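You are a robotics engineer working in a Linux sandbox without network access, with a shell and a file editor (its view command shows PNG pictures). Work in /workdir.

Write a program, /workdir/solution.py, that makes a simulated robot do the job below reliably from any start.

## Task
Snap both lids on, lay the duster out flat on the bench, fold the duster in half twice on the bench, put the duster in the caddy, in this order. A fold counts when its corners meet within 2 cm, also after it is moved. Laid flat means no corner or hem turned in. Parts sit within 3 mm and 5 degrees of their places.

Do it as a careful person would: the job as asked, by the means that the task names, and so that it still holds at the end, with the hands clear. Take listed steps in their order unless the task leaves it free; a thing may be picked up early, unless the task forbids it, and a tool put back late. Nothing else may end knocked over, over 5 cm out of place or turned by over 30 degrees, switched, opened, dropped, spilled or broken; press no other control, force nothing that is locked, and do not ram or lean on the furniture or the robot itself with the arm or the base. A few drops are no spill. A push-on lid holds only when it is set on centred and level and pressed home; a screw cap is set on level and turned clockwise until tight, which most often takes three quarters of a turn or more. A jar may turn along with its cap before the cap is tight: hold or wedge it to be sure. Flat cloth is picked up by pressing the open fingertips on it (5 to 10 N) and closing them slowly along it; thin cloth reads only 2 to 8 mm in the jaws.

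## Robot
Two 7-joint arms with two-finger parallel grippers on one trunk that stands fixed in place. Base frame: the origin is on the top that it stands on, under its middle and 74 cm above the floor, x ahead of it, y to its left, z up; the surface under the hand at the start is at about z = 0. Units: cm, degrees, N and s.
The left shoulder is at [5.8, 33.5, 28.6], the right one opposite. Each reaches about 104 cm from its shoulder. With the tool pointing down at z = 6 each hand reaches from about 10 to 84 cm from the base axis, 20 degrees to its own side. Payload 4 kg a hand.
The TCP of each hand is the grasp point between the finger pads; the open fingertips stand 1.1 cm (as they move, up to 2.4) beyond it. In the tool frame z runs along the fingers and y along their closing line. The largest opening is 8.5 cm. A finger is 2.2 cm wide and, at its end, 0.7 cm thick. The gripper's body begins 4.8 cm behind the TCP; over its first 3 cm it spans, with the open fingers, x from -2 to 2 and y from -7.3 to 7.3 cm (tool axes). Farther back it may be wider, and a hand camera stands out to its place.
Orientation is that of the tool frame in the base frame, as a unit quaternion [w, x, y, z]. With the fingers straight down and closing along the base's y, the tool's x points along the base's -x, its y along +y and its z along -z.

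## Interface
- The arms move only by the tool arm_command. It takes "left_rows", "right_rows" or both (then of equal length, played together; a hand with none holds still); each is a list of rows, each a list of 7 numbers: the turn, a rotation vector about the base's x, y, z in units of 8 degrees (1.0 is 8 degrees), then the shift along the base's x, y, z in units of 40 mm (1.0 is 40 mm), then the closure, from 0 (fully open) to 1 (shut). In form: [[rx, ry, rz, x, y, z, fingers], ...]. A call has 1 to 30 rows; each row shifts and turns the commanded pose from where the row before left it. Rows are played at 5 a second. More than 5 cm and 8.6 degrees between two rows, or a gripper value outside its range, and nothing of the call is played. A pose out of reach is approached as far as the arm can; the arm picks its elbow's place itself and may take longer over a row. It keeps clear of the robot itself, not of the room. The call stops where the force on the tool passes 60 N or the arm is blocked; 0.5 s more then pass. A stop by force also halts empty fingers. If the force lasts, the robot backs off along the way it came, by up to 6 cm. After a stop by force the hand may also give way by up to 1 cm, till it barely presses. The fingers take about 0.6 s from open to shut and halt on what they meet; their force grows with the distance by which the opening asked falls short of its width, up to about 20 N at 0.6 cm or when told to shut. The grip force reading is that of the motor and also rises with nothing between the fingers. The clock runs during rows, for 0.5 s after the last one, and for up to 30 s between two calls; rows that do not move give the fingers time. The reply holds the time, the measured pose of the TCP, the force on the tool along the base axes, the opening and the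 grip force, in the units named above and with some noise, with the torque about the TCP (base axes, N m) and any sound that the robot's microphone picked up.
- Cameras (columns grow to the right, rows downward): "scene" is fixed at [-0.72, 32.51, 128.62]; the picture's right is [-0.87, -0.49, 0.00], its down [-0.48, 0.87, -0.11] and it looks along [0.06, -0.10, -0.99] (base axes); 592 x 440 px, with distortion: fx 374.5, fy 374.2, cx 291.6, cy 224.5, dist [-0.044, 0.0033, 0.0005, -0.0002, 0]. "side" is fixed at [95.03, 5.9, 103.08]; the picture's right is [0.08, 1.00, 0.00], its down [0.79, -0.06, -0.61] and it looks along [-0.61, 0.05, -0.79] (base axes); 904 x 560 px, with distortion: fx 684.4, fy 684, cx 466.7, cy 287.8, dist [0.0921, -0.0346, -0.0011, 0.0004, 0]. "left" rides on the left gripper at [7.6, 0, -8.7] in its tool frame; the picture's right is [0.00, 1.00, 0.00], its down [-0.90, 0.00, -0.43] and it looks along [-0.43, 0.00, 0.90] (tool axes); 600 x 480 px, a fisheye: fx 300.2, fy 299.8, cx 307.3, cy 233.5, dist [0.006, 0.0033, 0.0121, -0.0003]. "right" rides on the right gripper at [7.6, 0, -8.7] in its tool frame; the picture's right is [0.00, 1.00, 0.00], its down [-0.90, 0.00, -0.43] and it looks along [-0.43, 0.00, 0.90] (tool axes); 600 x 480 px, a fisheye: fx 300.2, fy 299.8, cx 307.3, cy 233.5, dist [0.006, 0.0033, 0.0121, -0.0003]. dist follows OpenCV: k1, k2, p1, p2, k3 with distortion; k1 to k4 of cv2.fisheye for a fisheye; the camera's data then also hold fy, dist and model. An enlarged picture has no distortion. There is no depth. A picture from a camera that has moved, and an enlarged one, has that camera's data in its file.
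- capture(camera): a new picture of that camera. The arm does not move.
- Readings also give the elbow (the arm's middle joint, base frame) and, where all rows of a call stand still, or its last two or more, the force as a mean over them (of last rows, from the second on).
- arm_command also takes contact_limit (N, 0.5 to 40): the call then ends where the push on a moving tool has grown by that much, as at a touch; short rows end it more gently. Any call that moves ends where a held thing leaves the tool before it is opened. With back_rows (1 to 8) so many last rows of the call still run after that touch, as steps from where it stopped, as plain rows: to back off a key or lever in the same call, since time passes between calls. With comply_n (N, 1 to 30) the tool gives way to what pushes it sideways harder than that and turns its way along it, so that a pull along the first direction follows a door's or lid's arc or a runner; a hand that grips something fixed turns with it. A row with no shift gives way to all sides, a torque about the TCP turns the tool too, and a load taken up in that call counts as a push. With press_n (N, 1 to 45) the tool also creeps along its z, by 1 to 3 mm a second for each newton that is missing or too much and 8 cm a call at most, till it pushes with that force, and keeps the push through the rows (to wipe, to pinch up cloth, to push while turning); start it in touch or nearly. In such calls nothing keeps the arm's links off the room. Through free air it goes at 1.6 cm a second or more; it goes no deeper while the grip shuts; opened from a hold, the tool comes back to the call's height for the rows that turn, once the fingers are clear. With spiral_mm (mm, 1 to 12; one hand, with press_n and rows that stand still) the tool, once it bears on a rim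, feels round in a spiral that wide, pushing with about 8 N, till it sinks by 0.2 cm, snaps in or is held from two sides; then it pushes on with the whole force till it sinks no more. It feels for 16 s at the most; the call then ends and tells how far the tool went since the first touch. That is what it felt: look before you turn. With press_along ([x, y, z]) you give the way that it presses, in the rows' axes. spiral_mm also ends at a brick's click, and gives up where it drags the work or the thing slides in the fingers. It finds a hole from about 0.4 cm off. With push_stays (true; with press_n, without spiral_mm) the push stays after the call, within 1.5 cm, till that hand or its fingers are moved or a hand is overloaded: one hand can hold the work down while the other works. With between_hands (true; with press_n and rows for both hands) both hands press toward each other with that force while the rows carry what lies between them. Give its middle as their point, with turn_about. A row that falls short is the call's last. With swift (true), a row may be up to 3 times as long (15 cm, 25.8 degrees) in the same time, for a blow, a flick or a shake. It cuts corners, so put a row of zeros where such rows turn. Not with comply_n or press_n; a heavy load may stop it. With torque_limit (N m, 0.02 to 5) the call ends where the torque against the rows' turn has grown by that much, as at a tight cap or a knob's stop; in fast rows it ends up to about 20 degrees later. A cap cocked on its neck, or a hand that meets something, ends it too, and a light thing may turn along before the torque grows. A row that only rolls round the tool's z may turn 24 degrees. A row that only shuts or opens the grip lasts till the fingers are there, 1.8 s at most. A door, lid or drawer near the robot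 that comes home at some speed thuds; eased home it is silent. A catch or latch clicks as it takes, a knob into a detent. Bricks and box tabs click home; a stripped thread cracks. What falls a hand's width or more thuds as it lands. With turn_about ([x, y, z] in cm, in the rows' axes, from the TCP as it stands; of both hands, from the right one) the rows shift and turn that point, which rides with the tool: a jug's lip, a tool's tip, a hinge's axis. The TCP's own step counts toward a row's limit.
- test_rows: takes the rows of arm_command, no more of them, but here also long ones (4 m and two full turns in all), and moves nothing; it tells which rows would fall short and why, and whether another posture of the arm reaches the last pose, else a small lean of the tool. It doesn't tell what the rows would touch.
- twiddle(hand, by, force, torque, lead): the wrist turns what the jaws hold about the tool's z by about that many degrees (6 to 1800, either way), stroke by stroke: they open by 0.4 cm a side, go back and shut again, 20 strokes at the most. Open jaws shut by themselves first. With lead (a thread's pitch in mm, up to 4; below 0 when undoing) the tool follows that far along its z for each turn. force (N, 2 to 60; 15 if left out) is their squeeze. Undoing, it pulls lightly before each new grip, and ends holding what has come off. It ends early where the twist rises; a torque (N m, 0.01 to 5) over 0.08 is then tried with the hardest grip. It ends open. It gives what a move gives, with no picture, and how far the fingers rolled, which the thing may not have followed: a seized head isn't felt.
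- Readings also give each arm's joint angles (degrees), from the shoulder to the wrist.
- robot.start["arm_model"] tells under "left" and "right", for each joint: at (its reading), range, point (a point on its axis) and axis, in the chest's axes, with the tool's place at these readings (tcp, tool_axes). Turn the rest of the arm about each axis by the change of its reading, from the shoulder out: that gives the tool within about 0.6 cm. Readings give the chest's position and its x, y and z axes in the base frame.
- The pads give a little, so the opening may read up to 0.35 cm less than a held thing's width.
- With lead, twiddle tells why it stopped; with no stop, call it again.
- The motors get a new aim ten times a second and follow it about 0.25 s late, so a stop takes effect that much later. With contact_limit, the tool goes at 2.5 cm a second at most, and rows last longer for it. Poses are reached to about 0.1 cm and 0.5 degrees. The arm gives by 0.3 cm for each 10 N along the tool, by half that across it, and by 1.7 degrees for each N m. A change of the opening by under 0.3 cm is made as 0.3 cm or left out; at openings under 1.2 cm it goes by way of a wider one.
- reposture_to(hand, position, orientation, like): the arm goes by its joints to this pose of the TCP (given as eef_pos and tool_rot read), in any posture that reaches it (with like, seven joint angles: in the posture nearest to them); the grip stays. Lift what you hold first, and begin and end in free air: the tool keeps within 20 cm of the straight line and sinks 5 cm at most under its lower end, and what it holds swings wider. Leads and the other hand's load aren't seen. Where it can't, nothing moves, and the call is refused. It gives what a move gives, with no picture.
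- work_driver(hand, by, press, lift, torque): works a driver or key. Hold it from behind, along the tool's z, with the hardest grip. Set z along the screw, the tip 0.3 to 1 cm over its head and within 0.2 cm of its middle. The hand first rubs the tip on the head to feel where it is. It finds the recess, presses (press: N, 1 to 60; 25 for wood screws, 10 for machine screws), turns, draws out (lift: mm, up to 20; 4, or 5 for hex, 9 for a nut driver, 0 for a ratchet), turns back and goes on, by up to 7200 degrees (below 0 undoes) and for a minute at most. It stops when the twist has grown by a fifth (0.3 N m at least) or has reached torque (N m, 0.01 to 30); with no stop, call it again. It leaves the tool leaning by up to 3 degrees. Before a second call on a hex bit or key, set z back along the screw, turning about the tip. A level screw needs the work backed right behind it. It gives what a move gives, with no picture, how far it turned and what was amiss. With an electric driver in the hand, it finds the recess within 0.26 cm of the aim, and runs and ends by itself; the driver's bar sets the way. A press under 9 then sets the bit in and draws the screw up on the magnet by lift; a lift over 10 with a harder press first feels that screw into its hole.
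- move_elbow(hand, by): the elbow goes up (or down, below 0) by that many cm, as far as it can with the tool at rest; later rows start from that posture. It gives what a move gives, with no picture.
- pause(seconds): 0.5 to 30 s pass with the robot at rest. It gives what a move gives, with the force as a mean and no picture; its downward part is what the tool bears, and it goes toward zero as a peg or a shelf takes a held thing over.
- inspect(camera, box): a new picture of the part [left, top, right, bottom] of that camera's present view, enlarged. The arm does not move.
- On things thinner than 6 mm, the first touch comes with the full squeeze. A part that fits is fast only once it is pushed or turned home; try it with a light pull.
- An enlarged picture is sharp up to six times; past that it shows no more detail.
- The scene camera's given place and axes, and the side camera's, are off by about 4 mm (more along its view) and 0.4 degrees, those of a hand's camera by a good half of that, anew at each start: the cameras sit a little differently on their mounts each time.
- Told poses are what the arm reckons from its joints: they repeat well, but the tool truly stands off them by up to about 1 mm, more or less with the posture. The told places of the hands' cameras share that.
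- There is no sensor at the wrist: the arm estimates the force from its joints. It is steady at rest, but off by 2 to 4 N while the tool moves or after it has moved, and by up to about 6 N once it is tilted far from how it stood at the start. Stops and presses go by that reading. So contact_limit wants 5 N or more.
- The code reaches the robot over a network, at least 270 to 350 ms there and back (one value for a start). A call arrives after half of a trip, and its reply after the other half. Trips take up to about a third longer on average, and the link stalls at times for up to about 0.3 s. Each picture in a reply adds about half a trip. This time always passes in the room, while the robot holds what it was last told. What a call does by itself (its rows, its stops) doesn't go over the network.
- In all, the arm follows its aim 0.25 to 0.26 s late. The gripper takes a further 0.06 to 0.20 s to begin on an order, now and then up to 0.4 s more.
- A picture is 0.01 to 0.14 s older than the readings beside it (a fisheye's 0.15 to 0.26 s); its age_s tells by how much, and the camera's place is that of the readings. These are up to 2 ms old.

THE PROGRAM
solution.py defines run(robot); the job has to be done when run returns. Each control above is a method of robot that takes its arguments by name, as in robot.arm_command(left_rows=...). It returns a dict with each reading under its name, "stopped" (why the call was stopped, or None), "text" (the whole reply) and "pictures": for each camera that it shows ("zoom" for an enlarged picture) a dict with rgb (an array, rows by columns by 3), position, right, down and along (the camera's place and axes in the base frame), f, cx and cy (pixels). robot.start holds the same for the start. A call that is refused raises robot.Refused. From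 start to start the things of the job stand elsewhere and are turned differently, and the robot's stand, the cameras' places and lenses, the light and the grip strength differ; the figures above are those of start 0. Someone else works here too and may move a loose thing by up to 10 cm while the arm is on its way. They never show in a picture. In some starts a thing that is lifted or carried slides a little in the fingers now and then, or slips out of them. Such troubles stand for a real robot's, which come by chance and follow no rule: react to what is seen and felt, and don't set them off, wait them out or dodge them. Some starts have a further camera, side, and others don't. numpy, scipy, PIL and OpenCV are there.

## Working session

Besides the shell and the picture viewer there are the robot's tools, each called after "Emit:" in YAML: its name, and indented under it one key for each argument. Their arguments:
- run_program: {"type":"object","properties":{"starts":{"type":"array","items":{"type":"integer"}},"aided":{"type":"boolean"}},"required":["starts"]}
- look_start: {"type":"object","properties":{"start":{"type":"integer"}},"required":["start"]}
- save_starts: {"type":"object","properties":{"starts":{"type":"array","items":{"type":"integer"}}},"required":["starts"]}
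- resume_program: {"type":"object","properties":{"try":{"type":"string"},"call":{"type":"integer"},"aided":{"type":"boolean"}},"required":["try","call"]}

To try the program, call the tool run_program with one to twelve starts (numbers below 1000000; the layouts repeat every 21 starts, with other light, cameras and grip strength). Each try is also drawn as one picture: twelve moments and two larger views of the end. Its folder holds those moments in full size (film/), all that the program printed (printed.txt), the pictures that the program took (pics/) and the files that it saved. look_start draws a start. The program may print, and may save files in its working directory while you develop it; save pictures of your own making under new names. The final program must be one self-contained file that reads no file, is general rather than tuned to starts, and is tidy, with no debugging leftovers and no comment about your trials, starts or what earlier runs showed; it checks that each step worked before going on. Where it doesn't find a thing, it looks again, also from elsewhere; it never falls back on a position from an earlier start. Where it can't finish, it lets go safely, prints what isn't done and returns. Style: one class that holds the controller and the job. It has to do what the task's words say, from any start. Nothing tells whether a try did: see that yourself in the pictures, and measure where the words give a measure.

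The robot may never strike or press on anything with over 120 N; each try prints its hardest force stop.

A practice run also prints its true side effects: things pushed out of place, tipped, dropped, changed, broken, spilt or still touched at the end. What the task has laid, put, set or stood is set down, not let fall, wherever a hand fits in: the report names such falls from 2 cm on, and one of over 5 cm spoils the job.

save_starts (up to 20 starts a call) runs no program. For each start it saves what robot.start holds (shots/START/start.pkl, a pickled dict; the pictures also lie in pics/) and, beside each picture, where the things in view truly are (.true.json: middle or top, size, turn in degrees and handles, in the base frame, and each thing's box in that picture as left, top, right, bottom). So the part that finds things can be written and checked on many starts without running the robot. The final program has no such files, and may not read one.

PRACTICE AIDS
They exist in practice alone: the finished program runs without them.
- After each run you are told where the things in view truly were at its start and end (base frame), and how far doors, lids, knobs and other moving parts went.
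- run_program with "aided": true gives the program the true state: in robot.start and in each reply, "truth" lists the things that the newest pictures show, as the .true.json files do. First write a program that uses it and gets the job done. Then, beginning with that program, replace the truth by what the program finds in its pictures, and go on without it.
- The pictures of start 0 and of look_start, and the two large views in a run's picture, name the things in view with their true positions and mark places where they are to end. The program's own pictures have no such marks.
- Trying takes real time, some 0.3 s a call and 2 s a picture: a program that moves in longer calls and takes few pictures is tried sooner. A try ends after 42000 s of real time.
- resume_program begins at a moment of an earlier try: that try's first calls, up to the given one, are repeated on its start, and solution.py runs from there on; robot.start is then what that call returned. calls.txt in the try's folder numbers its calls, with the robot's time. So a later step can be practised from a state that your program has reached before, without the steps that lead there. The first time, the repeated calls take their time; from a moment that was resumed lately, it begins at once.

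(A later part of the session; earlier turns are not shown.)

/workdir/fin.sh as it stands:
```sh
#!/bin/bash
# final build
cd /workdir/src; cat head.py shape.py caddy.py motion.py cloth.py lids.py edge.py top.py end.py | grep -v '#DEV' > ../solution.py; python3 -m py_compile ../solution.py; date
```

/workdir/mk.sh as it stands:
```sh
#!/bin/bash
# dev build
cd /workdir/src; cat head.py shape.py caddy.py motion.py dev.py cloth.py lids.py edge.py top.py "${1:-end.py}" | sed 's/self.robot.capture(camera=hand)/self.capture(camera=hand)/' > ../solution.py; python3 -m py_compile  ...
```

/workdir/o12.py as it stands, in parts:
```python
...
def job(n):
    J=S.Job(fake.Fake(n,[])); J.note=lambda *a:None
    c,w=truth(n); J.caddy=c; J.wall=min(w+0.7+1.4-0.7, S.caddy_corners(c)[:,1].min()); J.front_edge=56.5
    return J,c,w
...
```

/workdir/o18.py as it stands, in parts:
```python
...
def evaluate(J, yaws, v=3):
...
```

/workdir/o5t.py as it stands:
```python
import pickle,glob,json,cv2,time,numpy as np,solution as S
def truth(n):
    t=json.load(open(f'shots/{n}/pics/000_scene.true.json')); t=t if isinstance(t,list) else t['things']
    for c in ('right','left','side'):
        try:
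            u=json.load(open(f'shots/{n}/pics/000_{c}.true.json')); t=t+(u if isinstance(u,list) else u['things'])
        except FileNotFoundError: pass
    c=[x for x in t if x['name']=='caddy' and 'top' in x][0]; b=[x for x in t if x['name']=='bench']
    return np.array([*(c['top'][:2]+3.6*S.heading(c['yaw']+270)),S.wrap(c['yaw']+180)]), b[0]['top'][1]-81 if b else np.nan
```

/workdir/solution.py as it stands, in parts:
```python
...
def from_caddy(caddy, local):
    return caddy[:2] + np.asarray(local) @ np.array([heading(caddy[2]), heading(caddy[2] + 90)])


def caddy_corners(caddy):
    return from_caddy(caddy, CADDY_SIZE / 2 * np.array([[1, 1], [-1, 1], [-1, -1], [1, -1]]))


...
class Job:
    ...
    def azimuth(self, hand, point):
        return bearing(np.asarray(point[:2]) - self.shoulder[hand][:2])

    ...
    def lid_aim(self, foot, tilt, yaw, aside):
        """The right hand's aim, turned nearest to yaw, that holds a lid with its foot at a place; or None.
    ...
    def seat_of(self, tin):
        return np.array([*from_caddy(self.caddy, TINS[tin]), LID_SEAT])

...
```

View /workdir/v/p.png

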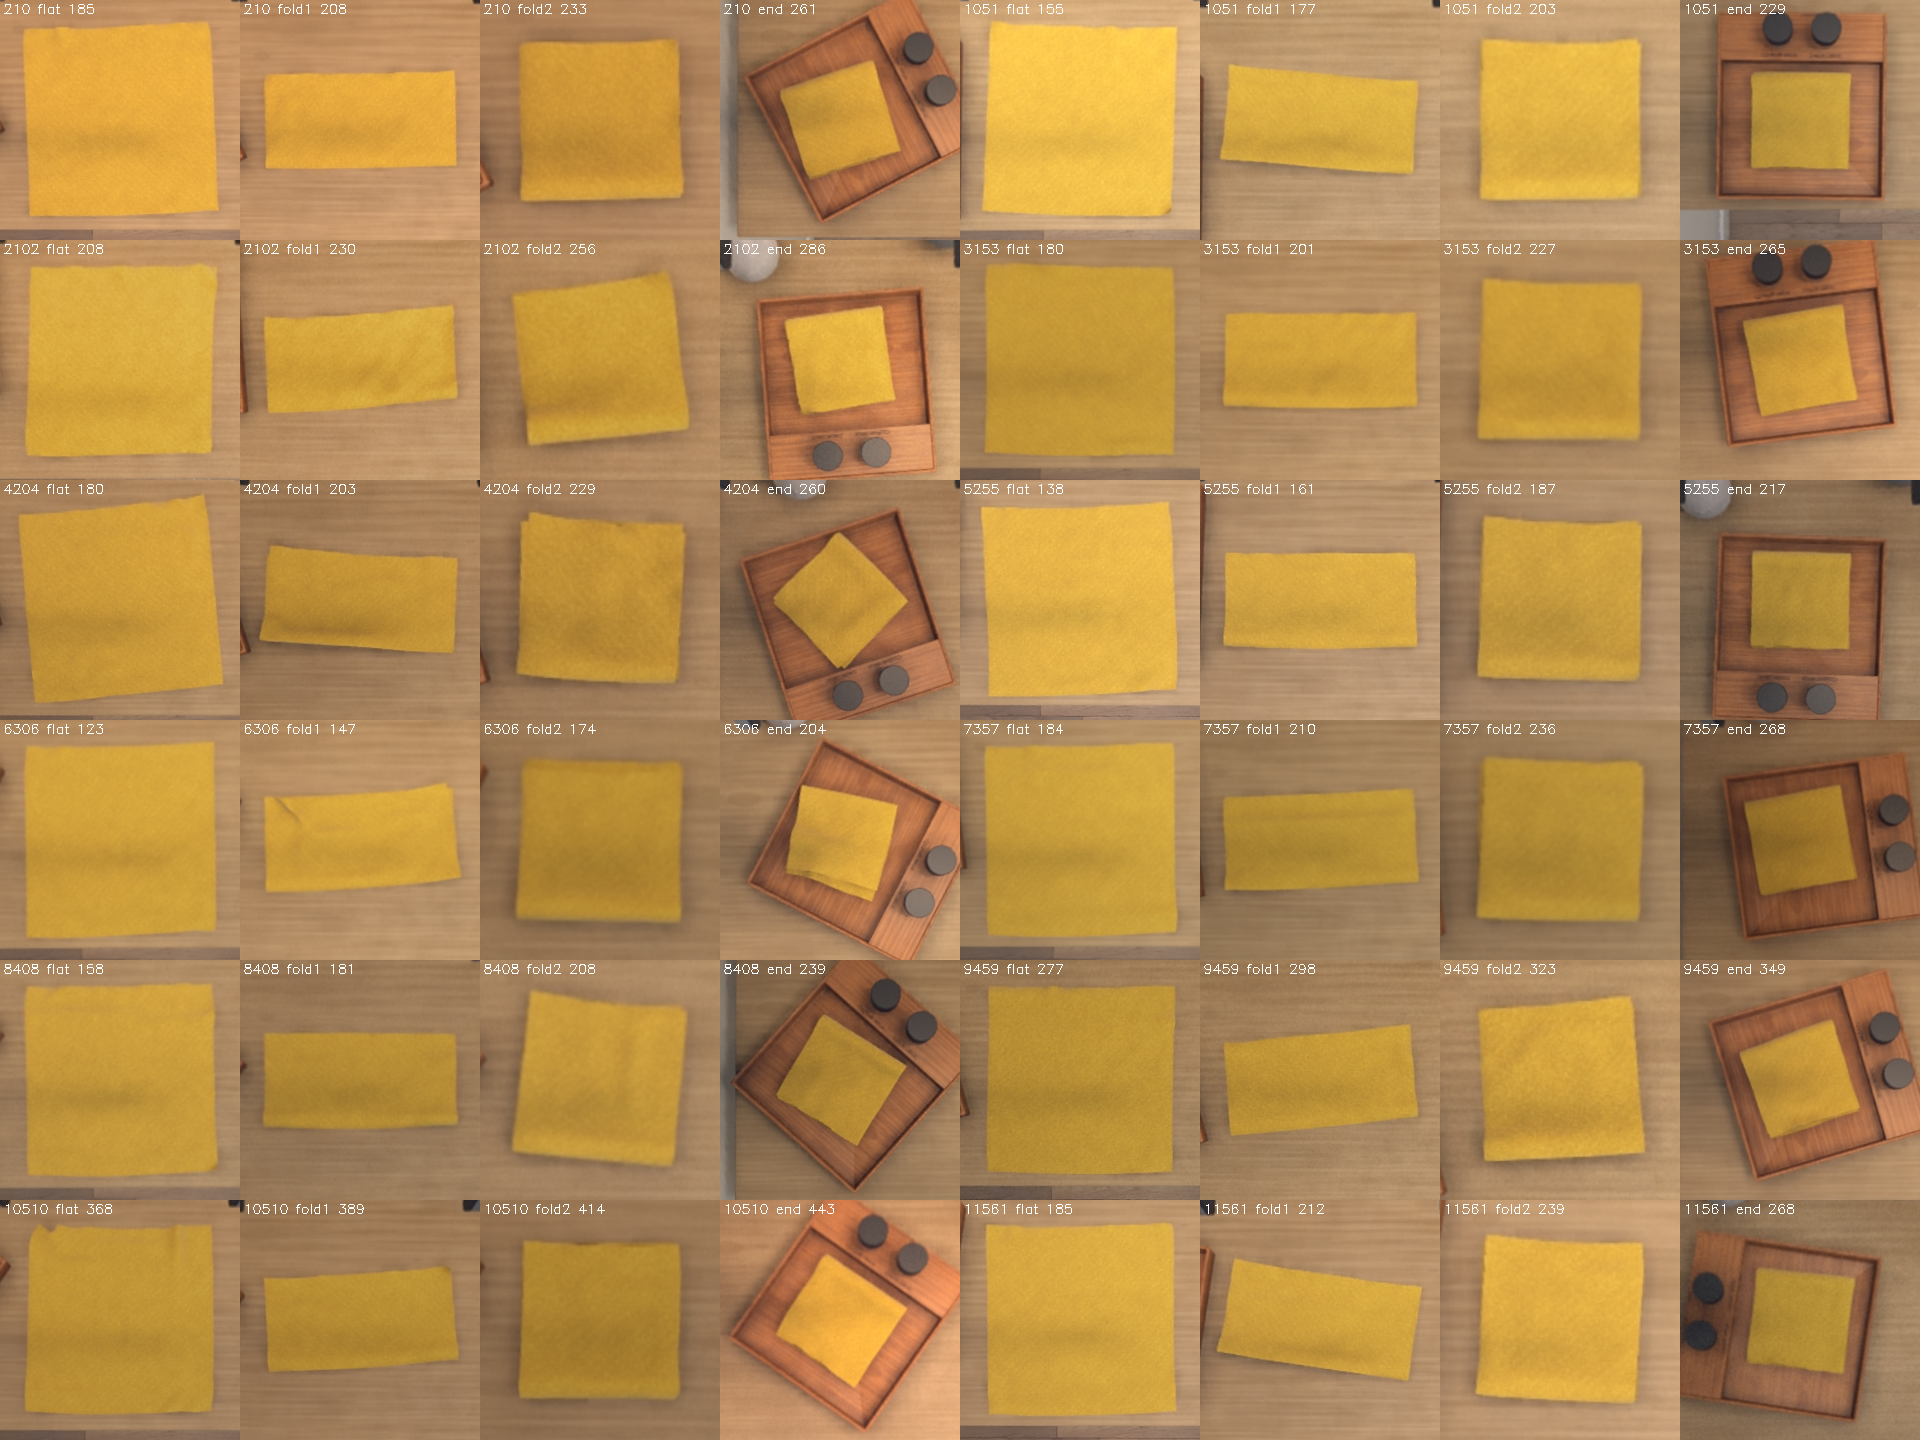

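View /workdir/v/m.png

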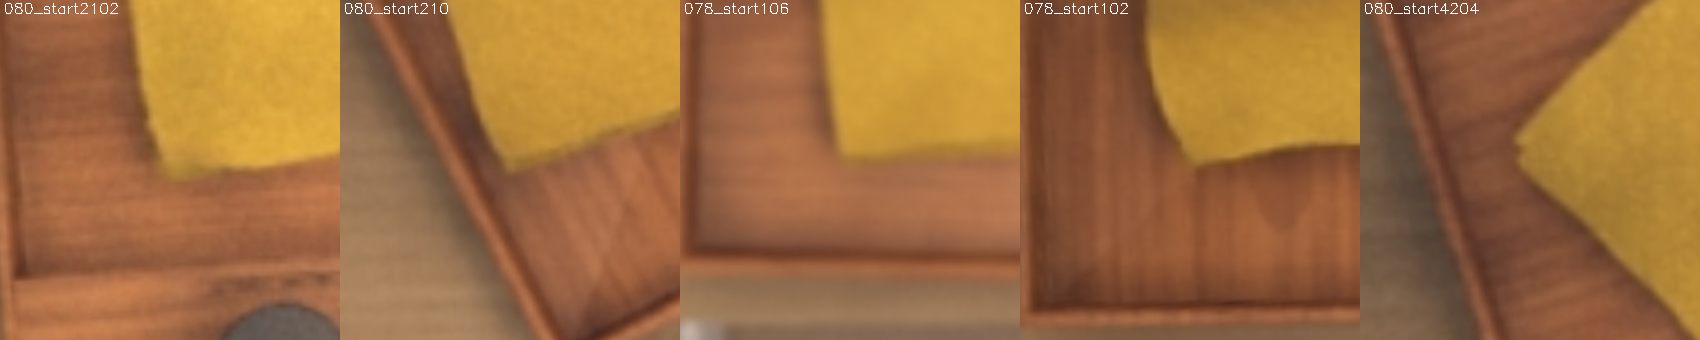

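```bash
cd /workdir && cat o12.py | head -40; echo ------; cat o18.py; echo ------; cat fake.py | head -50; nproc
```

```text
import numpy as np, solution as S, pickle, sys, time
from o5t import truth
import fake
def job(n):
    J=S.Job(fake.Fake(n,[])); J.note=lambda *a:None
    c,w=truth(n); J.caddy=c; J.wall=min(w+0.7+1.4-0.7, S.caddy_corners(c)[:,1].min()); J.front_edge=56.5
    return J,c,w
if __name__=='__main__':
  for n in range(21):
    J,c,w=job(n)
    y=J.free_y(15.6); ys={'left':y+7.8-1.9,'right':y-7.8+1.9}
    tray=S.from_caddy(c,S.TRAY_MIDDLE)
    s=f'{n:2d} caddy {c.round(0)} tray {tray.round(0)} wall {w:.0f} y {y:.0f}'
    t=time.time()
    for yaws in ((-90.0, 90.0), (90.0, 90.0), (-90.0, -90.0)):
        P=sorted(filter(None,J.stow_plans(ys,yaws)),key=lambda p:p['cost'])
        turns={}
        for p in P: turns.setdefault(round(p['turn']),round(p['cost']))
        s+=f'\n     {yaws} {len(P)} {turns}'
    print(s, round(time.time()-t,1))
------
import numpy as np, solution as S, sys, time
from solution import *
from o12 import job
def ik(J, h, aim, q=None, w=np.array([1,1,0,1,1,1,1.])):
    m = J.robot.start['arm_model'][h]; s = -SIGN[h]; az = J.azimuth(h, wrist_of(aim))
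    q = np.array([s*az, 30, 0, 80, 0, 70, s*(aim[3]-az+180)], float) if q is None else q.copy()
    for _ in range(40):
        axes, points, tcp, rot = arm_chain(m, q)
        miss = np.r_[aim[:3]-J.chest-tcp, (tool_rotation(aim[3], aim[4:6])*rot.inv()).as_rotvec()]
        q += np.clip(np.degrees(w*(np.linalg.pinv(np.vstack([np.cross(axes, tcp-points).T, axes.T])*w)@miss)), -10, 10)
    return q
def follow(J, h, path):
    m = J.robot.start['arm_model'][h]; q = np.array(J.reading[h+'_joint angles'], float); Q = []
    for aim in path[1:]:
        axes, points, tcp, rot = arm_chain(m, q)
        miss = np.r_[aim[:3]-J.chest-tcp, (tool_rotation(aim[3], aim[4:6])*rot.inv()).as_rotvec()]
        q = q + np.clip(np.degrees(np.linalg.pinv(np.vstack([np.cross(axes, tcp-points).T, axes.T]))@miss), -25, 25); Q.append(q)
    r = np.array(m['range']); Q = np.array(Q); mar = np.minimum(Q-r[:,0], r[:,1]-Q).min(0)
    return int(np.argmin(mar))+1, round(mar.min())
def evaluate(J, yaws, v=3):
    y = J.free_y(15.6); ys = {'left': y+5.9, 'right': y-5.9}
    P = J.stow_plans(ys, yaws); out = []
    if P:
        J.reading = dict(J.reading)
        for h in HANDS: J.aim[h] = P[0]['low'][h].copy(); J.reading[h+'_joint angles'] = ik(J, h, J.aim[h])
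    for p in P:
        paths = J.paths([{h: l[h] for h in HANDS if h in l} for l in [*p['scoop'], *p['lift'], *p['legs'], *p['off']]], 4.5, 8.2)
        wall = J.elbow_path('right', paths['right'])[:, 1].min() - J.wall; J.arms_apart(paths); lim = [follow(J, h, paths[h]) for h in HANDS]
        ok = wall > 5.5 and J.least > 12 and min(l[1] for l in lim) > 0
        out.append((ok, f"{'*' if ok else ' '}c{p['cost']:.0f} t{p['turn']:.0f} w{bearing(p['lay']['way']):.0f} wall{wall:.0f} gap{J.least:.0f} {lim}"))
    return out
if __name__ == '__main__':
    for n in map(int, sys.argv[1:]) if sys.argv[1:] else range(21):
        J, c, w = job(n); t = time.time()
        print(f'{n:2d} caddy {c.round(0)} tray {S.from_caddy(c,S.TRAY_MIDDLE).round(0)} wall {w:.0f}')
        for yaws in ((-90.0, 90.0), (90.0, 90.0), (-90.0, -90.0)):
            o = evaluate(J, yaws); good = [s for ok, s in o if ok]
            print('    ', yaws, len(o), len(good), good[:1] or [s for _, s in o[:2]], 'rank', [ok for ok, _ in o].index(True) if good else None, f'{time.time()-t:.0f}s', flush=True)
------
"""Kinematic stand-in used to catch slips of the pen before a real run."""
import pickle, sys, os, glob, numpy as np, importlib.util
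from scipy.spatial.transform import Rotation as R
class Fake:
    class Refused(Exception): pass
    def __init__(s, start, pkls):
        s.start = pickle.load(open(f'/workdir/shots/{start}/start.pkl','rb')); s.r = dict(s.start); s.pk = pkls; s.k = 0
        s.r['clock']=0
        import json; t=json.load(open(f'/workdir/shots/{start}/pics/000_scene.true.json')); s.start['truth']=t if isinstance(t,list) else t['things']
    def arm_command(s, left_rows=None, right_rows=None, **o):
        r = s.r = dict(s.r); r['stopped']=None; r['text']=''
        for h, rows in (('left',left_rows),('right',right_rows)):
            if not rows: continue
            assert 0<len(rows)<=30
            w,x,y,z=r[h+'_tool_rot']; q=R.from_quat([x,y,z,w]); p=np.array(r[h+'_eef_pos'],float)
            for row in rows:
                assert np.linalg.norm(row[:3])*8<=8.6 and np.linalg.norm(row[3:6])*4<=5.0 and 0<=row[6]<=1,row
                q=R.from_rotvec(np.array(row[:3])*8,degrees=True)*q; p=p+4*np.array(row[3:6])
            x,y,z,w=q.as_quat(); r[h+'_tool_rot']=[w,x,y,z]; r[h+'_eef_pos']=p.tolist()
            wd=r[h+'_gripper_width']=round(max(0.5,(1-rows[-1][6])*8.53),2); r[h+'_grip_force']=20
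            r[h+'_contact_force']=[0,0,max(0,32*(np.sqrt(5.715**2-(wd/2-.6)**2)-3.305+0.12-p[2]))]
        r['clock']=round(r['clock']+0.85+0.2*len(left_rows or right_rows),1)
        return r
    def test_rows(s, **k): return {'text':'every row is in reach'}
    def reposture_to(s, **k): return s.r
    def capture(s, camera):
        if camera=='side': return {'pictures':{'side':s.start['pictures']['side']}}
        d=pickle.load(open(s.pk[min(s.k,len(s.pk)-1)],'rb')); s.k+=1
        return {'pictures':{camera:d['pic']},'truth':d['truth']}
    def inspect(s, camera, box): return {'pictures':{'zoom':s.start['pictures']['scene']}}
if __name__=='__main__':
    pk=[os.path.abspath(p) for p in sys.argv[2:]]
    d='/tmp/fk/'+os.environ.get('N','000')+'_start'+sys.argv[1]; os.makedirs(d,exist_ok=True); os.chdir(d); [os.remove(f) for f in glob.glob('*')]
    sp=importlib.util.spec_from_file_location('sol','/workdir/solution.py'); m=importlib.util.module_from_spec(sp); sp.loader.exec_module(m)
    m.run(Fake(int(sys.argv[1]),pk))
2
```

```bash
cd /workdir && ./mk.sh >/dev/null && mkdir -p /tmp/mc && cp solution.py /tmp/mc/solution.py && ./fin.sh >/dev/null && cmp solution.py v/solution_080.py && cp o12.py o18.py o5t.py fake.py /tmp/mc/ && cat > /tmp/mc/mc.py <<'EOF'
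import sys, os; os.chdir('/workdir')
import numpy as np, solution as S
from o12 import job
from o18 import evaluate
rng = np.random.default_rng(int(sys.argv[1]))
for k in range(int(sys.argv[2])):
    n = int(rng.integers(21)); J, c, w = job(n)
    while True:
        d = c + [*rng.uniform(-4, 4, 2), rng.uniform(-25, 25)]
        q = S.caddy_corners(d)
        if q[:, 1].min() > w + 1.5 and q[:, 0].max() < 56.0 and q[:, 0].min() > 12 and d[1] < -10: break
        if rng.random() < 0.01: d = c; break
    J.caddy = d; J.wall = min(w + 1.4, S.caddy_corners(d)[:, 1].min())
    lids = []
    for tin, x in ((0, -10.6), (1, 10.6)):
        foot = np.array([*S.from_caddy(d, [x, 11.0]), 2.2]); ok = False
        for tilt in sorted(range(-32, 33, 4), key=abs):
            aim = J.lid_aim(foot, tilt, J.azimuth('right', foot) - 180, 0.0)
            if aim is not None and J.lid_aim(J.seat_of(tin), tilt, aim[3], S.LID_ASIDE) is not None: ok = True; break
        lids.append(tilt if ok else None)
    good = None
    for yaws in ((-90.0, 90.0), (90.0, 90.0), (-90.0, -90.0)):
        g = [s for ok, s in evaluate(J, yaws) if ok]
        if g: good = (yaws, g[0][:14]); break
    print(n, d.round(0), 'tray', S.from_caddy(d, S.TRAY_MIDDLE).round(0), 'wall', round(w), 'lids', lids, 'stow', good, flush=True)
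EOF
cd /tmp/mc && (timeout 560 python3 mc.py 1 60 > a.txt 2>&1 & timeout 560 python3 mc.py 2 60 > b.txt 2>&1; wait); cat a.txt b.txt | wc -l; cat a.txt b.txt | grep -c None; cat a.txt b.txt | grep 'None\|Error'; head -3 a.txt; cmp /workdir/solution.py /workdir/v/solution_080.py && echo final-intact
```

```text
120
0
9 [ 35. -20.  11.] tray [ 36. -23.] wall -46 lids [0, 0] stow ((-90.0, 90.0), '*c16 t11 w11 w')
10 [ 33. -23.  68.] tray [ 37. -25.] wall -46 lids [-24, 0] stow ((-90.0, 90.0), '*c25 t-22 w-22')
17 [ 32. -18.  -6.] tray [ 31. -21.] wall -46 lids [0, 0] stow ((-90.0, 90.0), '*c17 t-6 w-6 w')
final-intact
```

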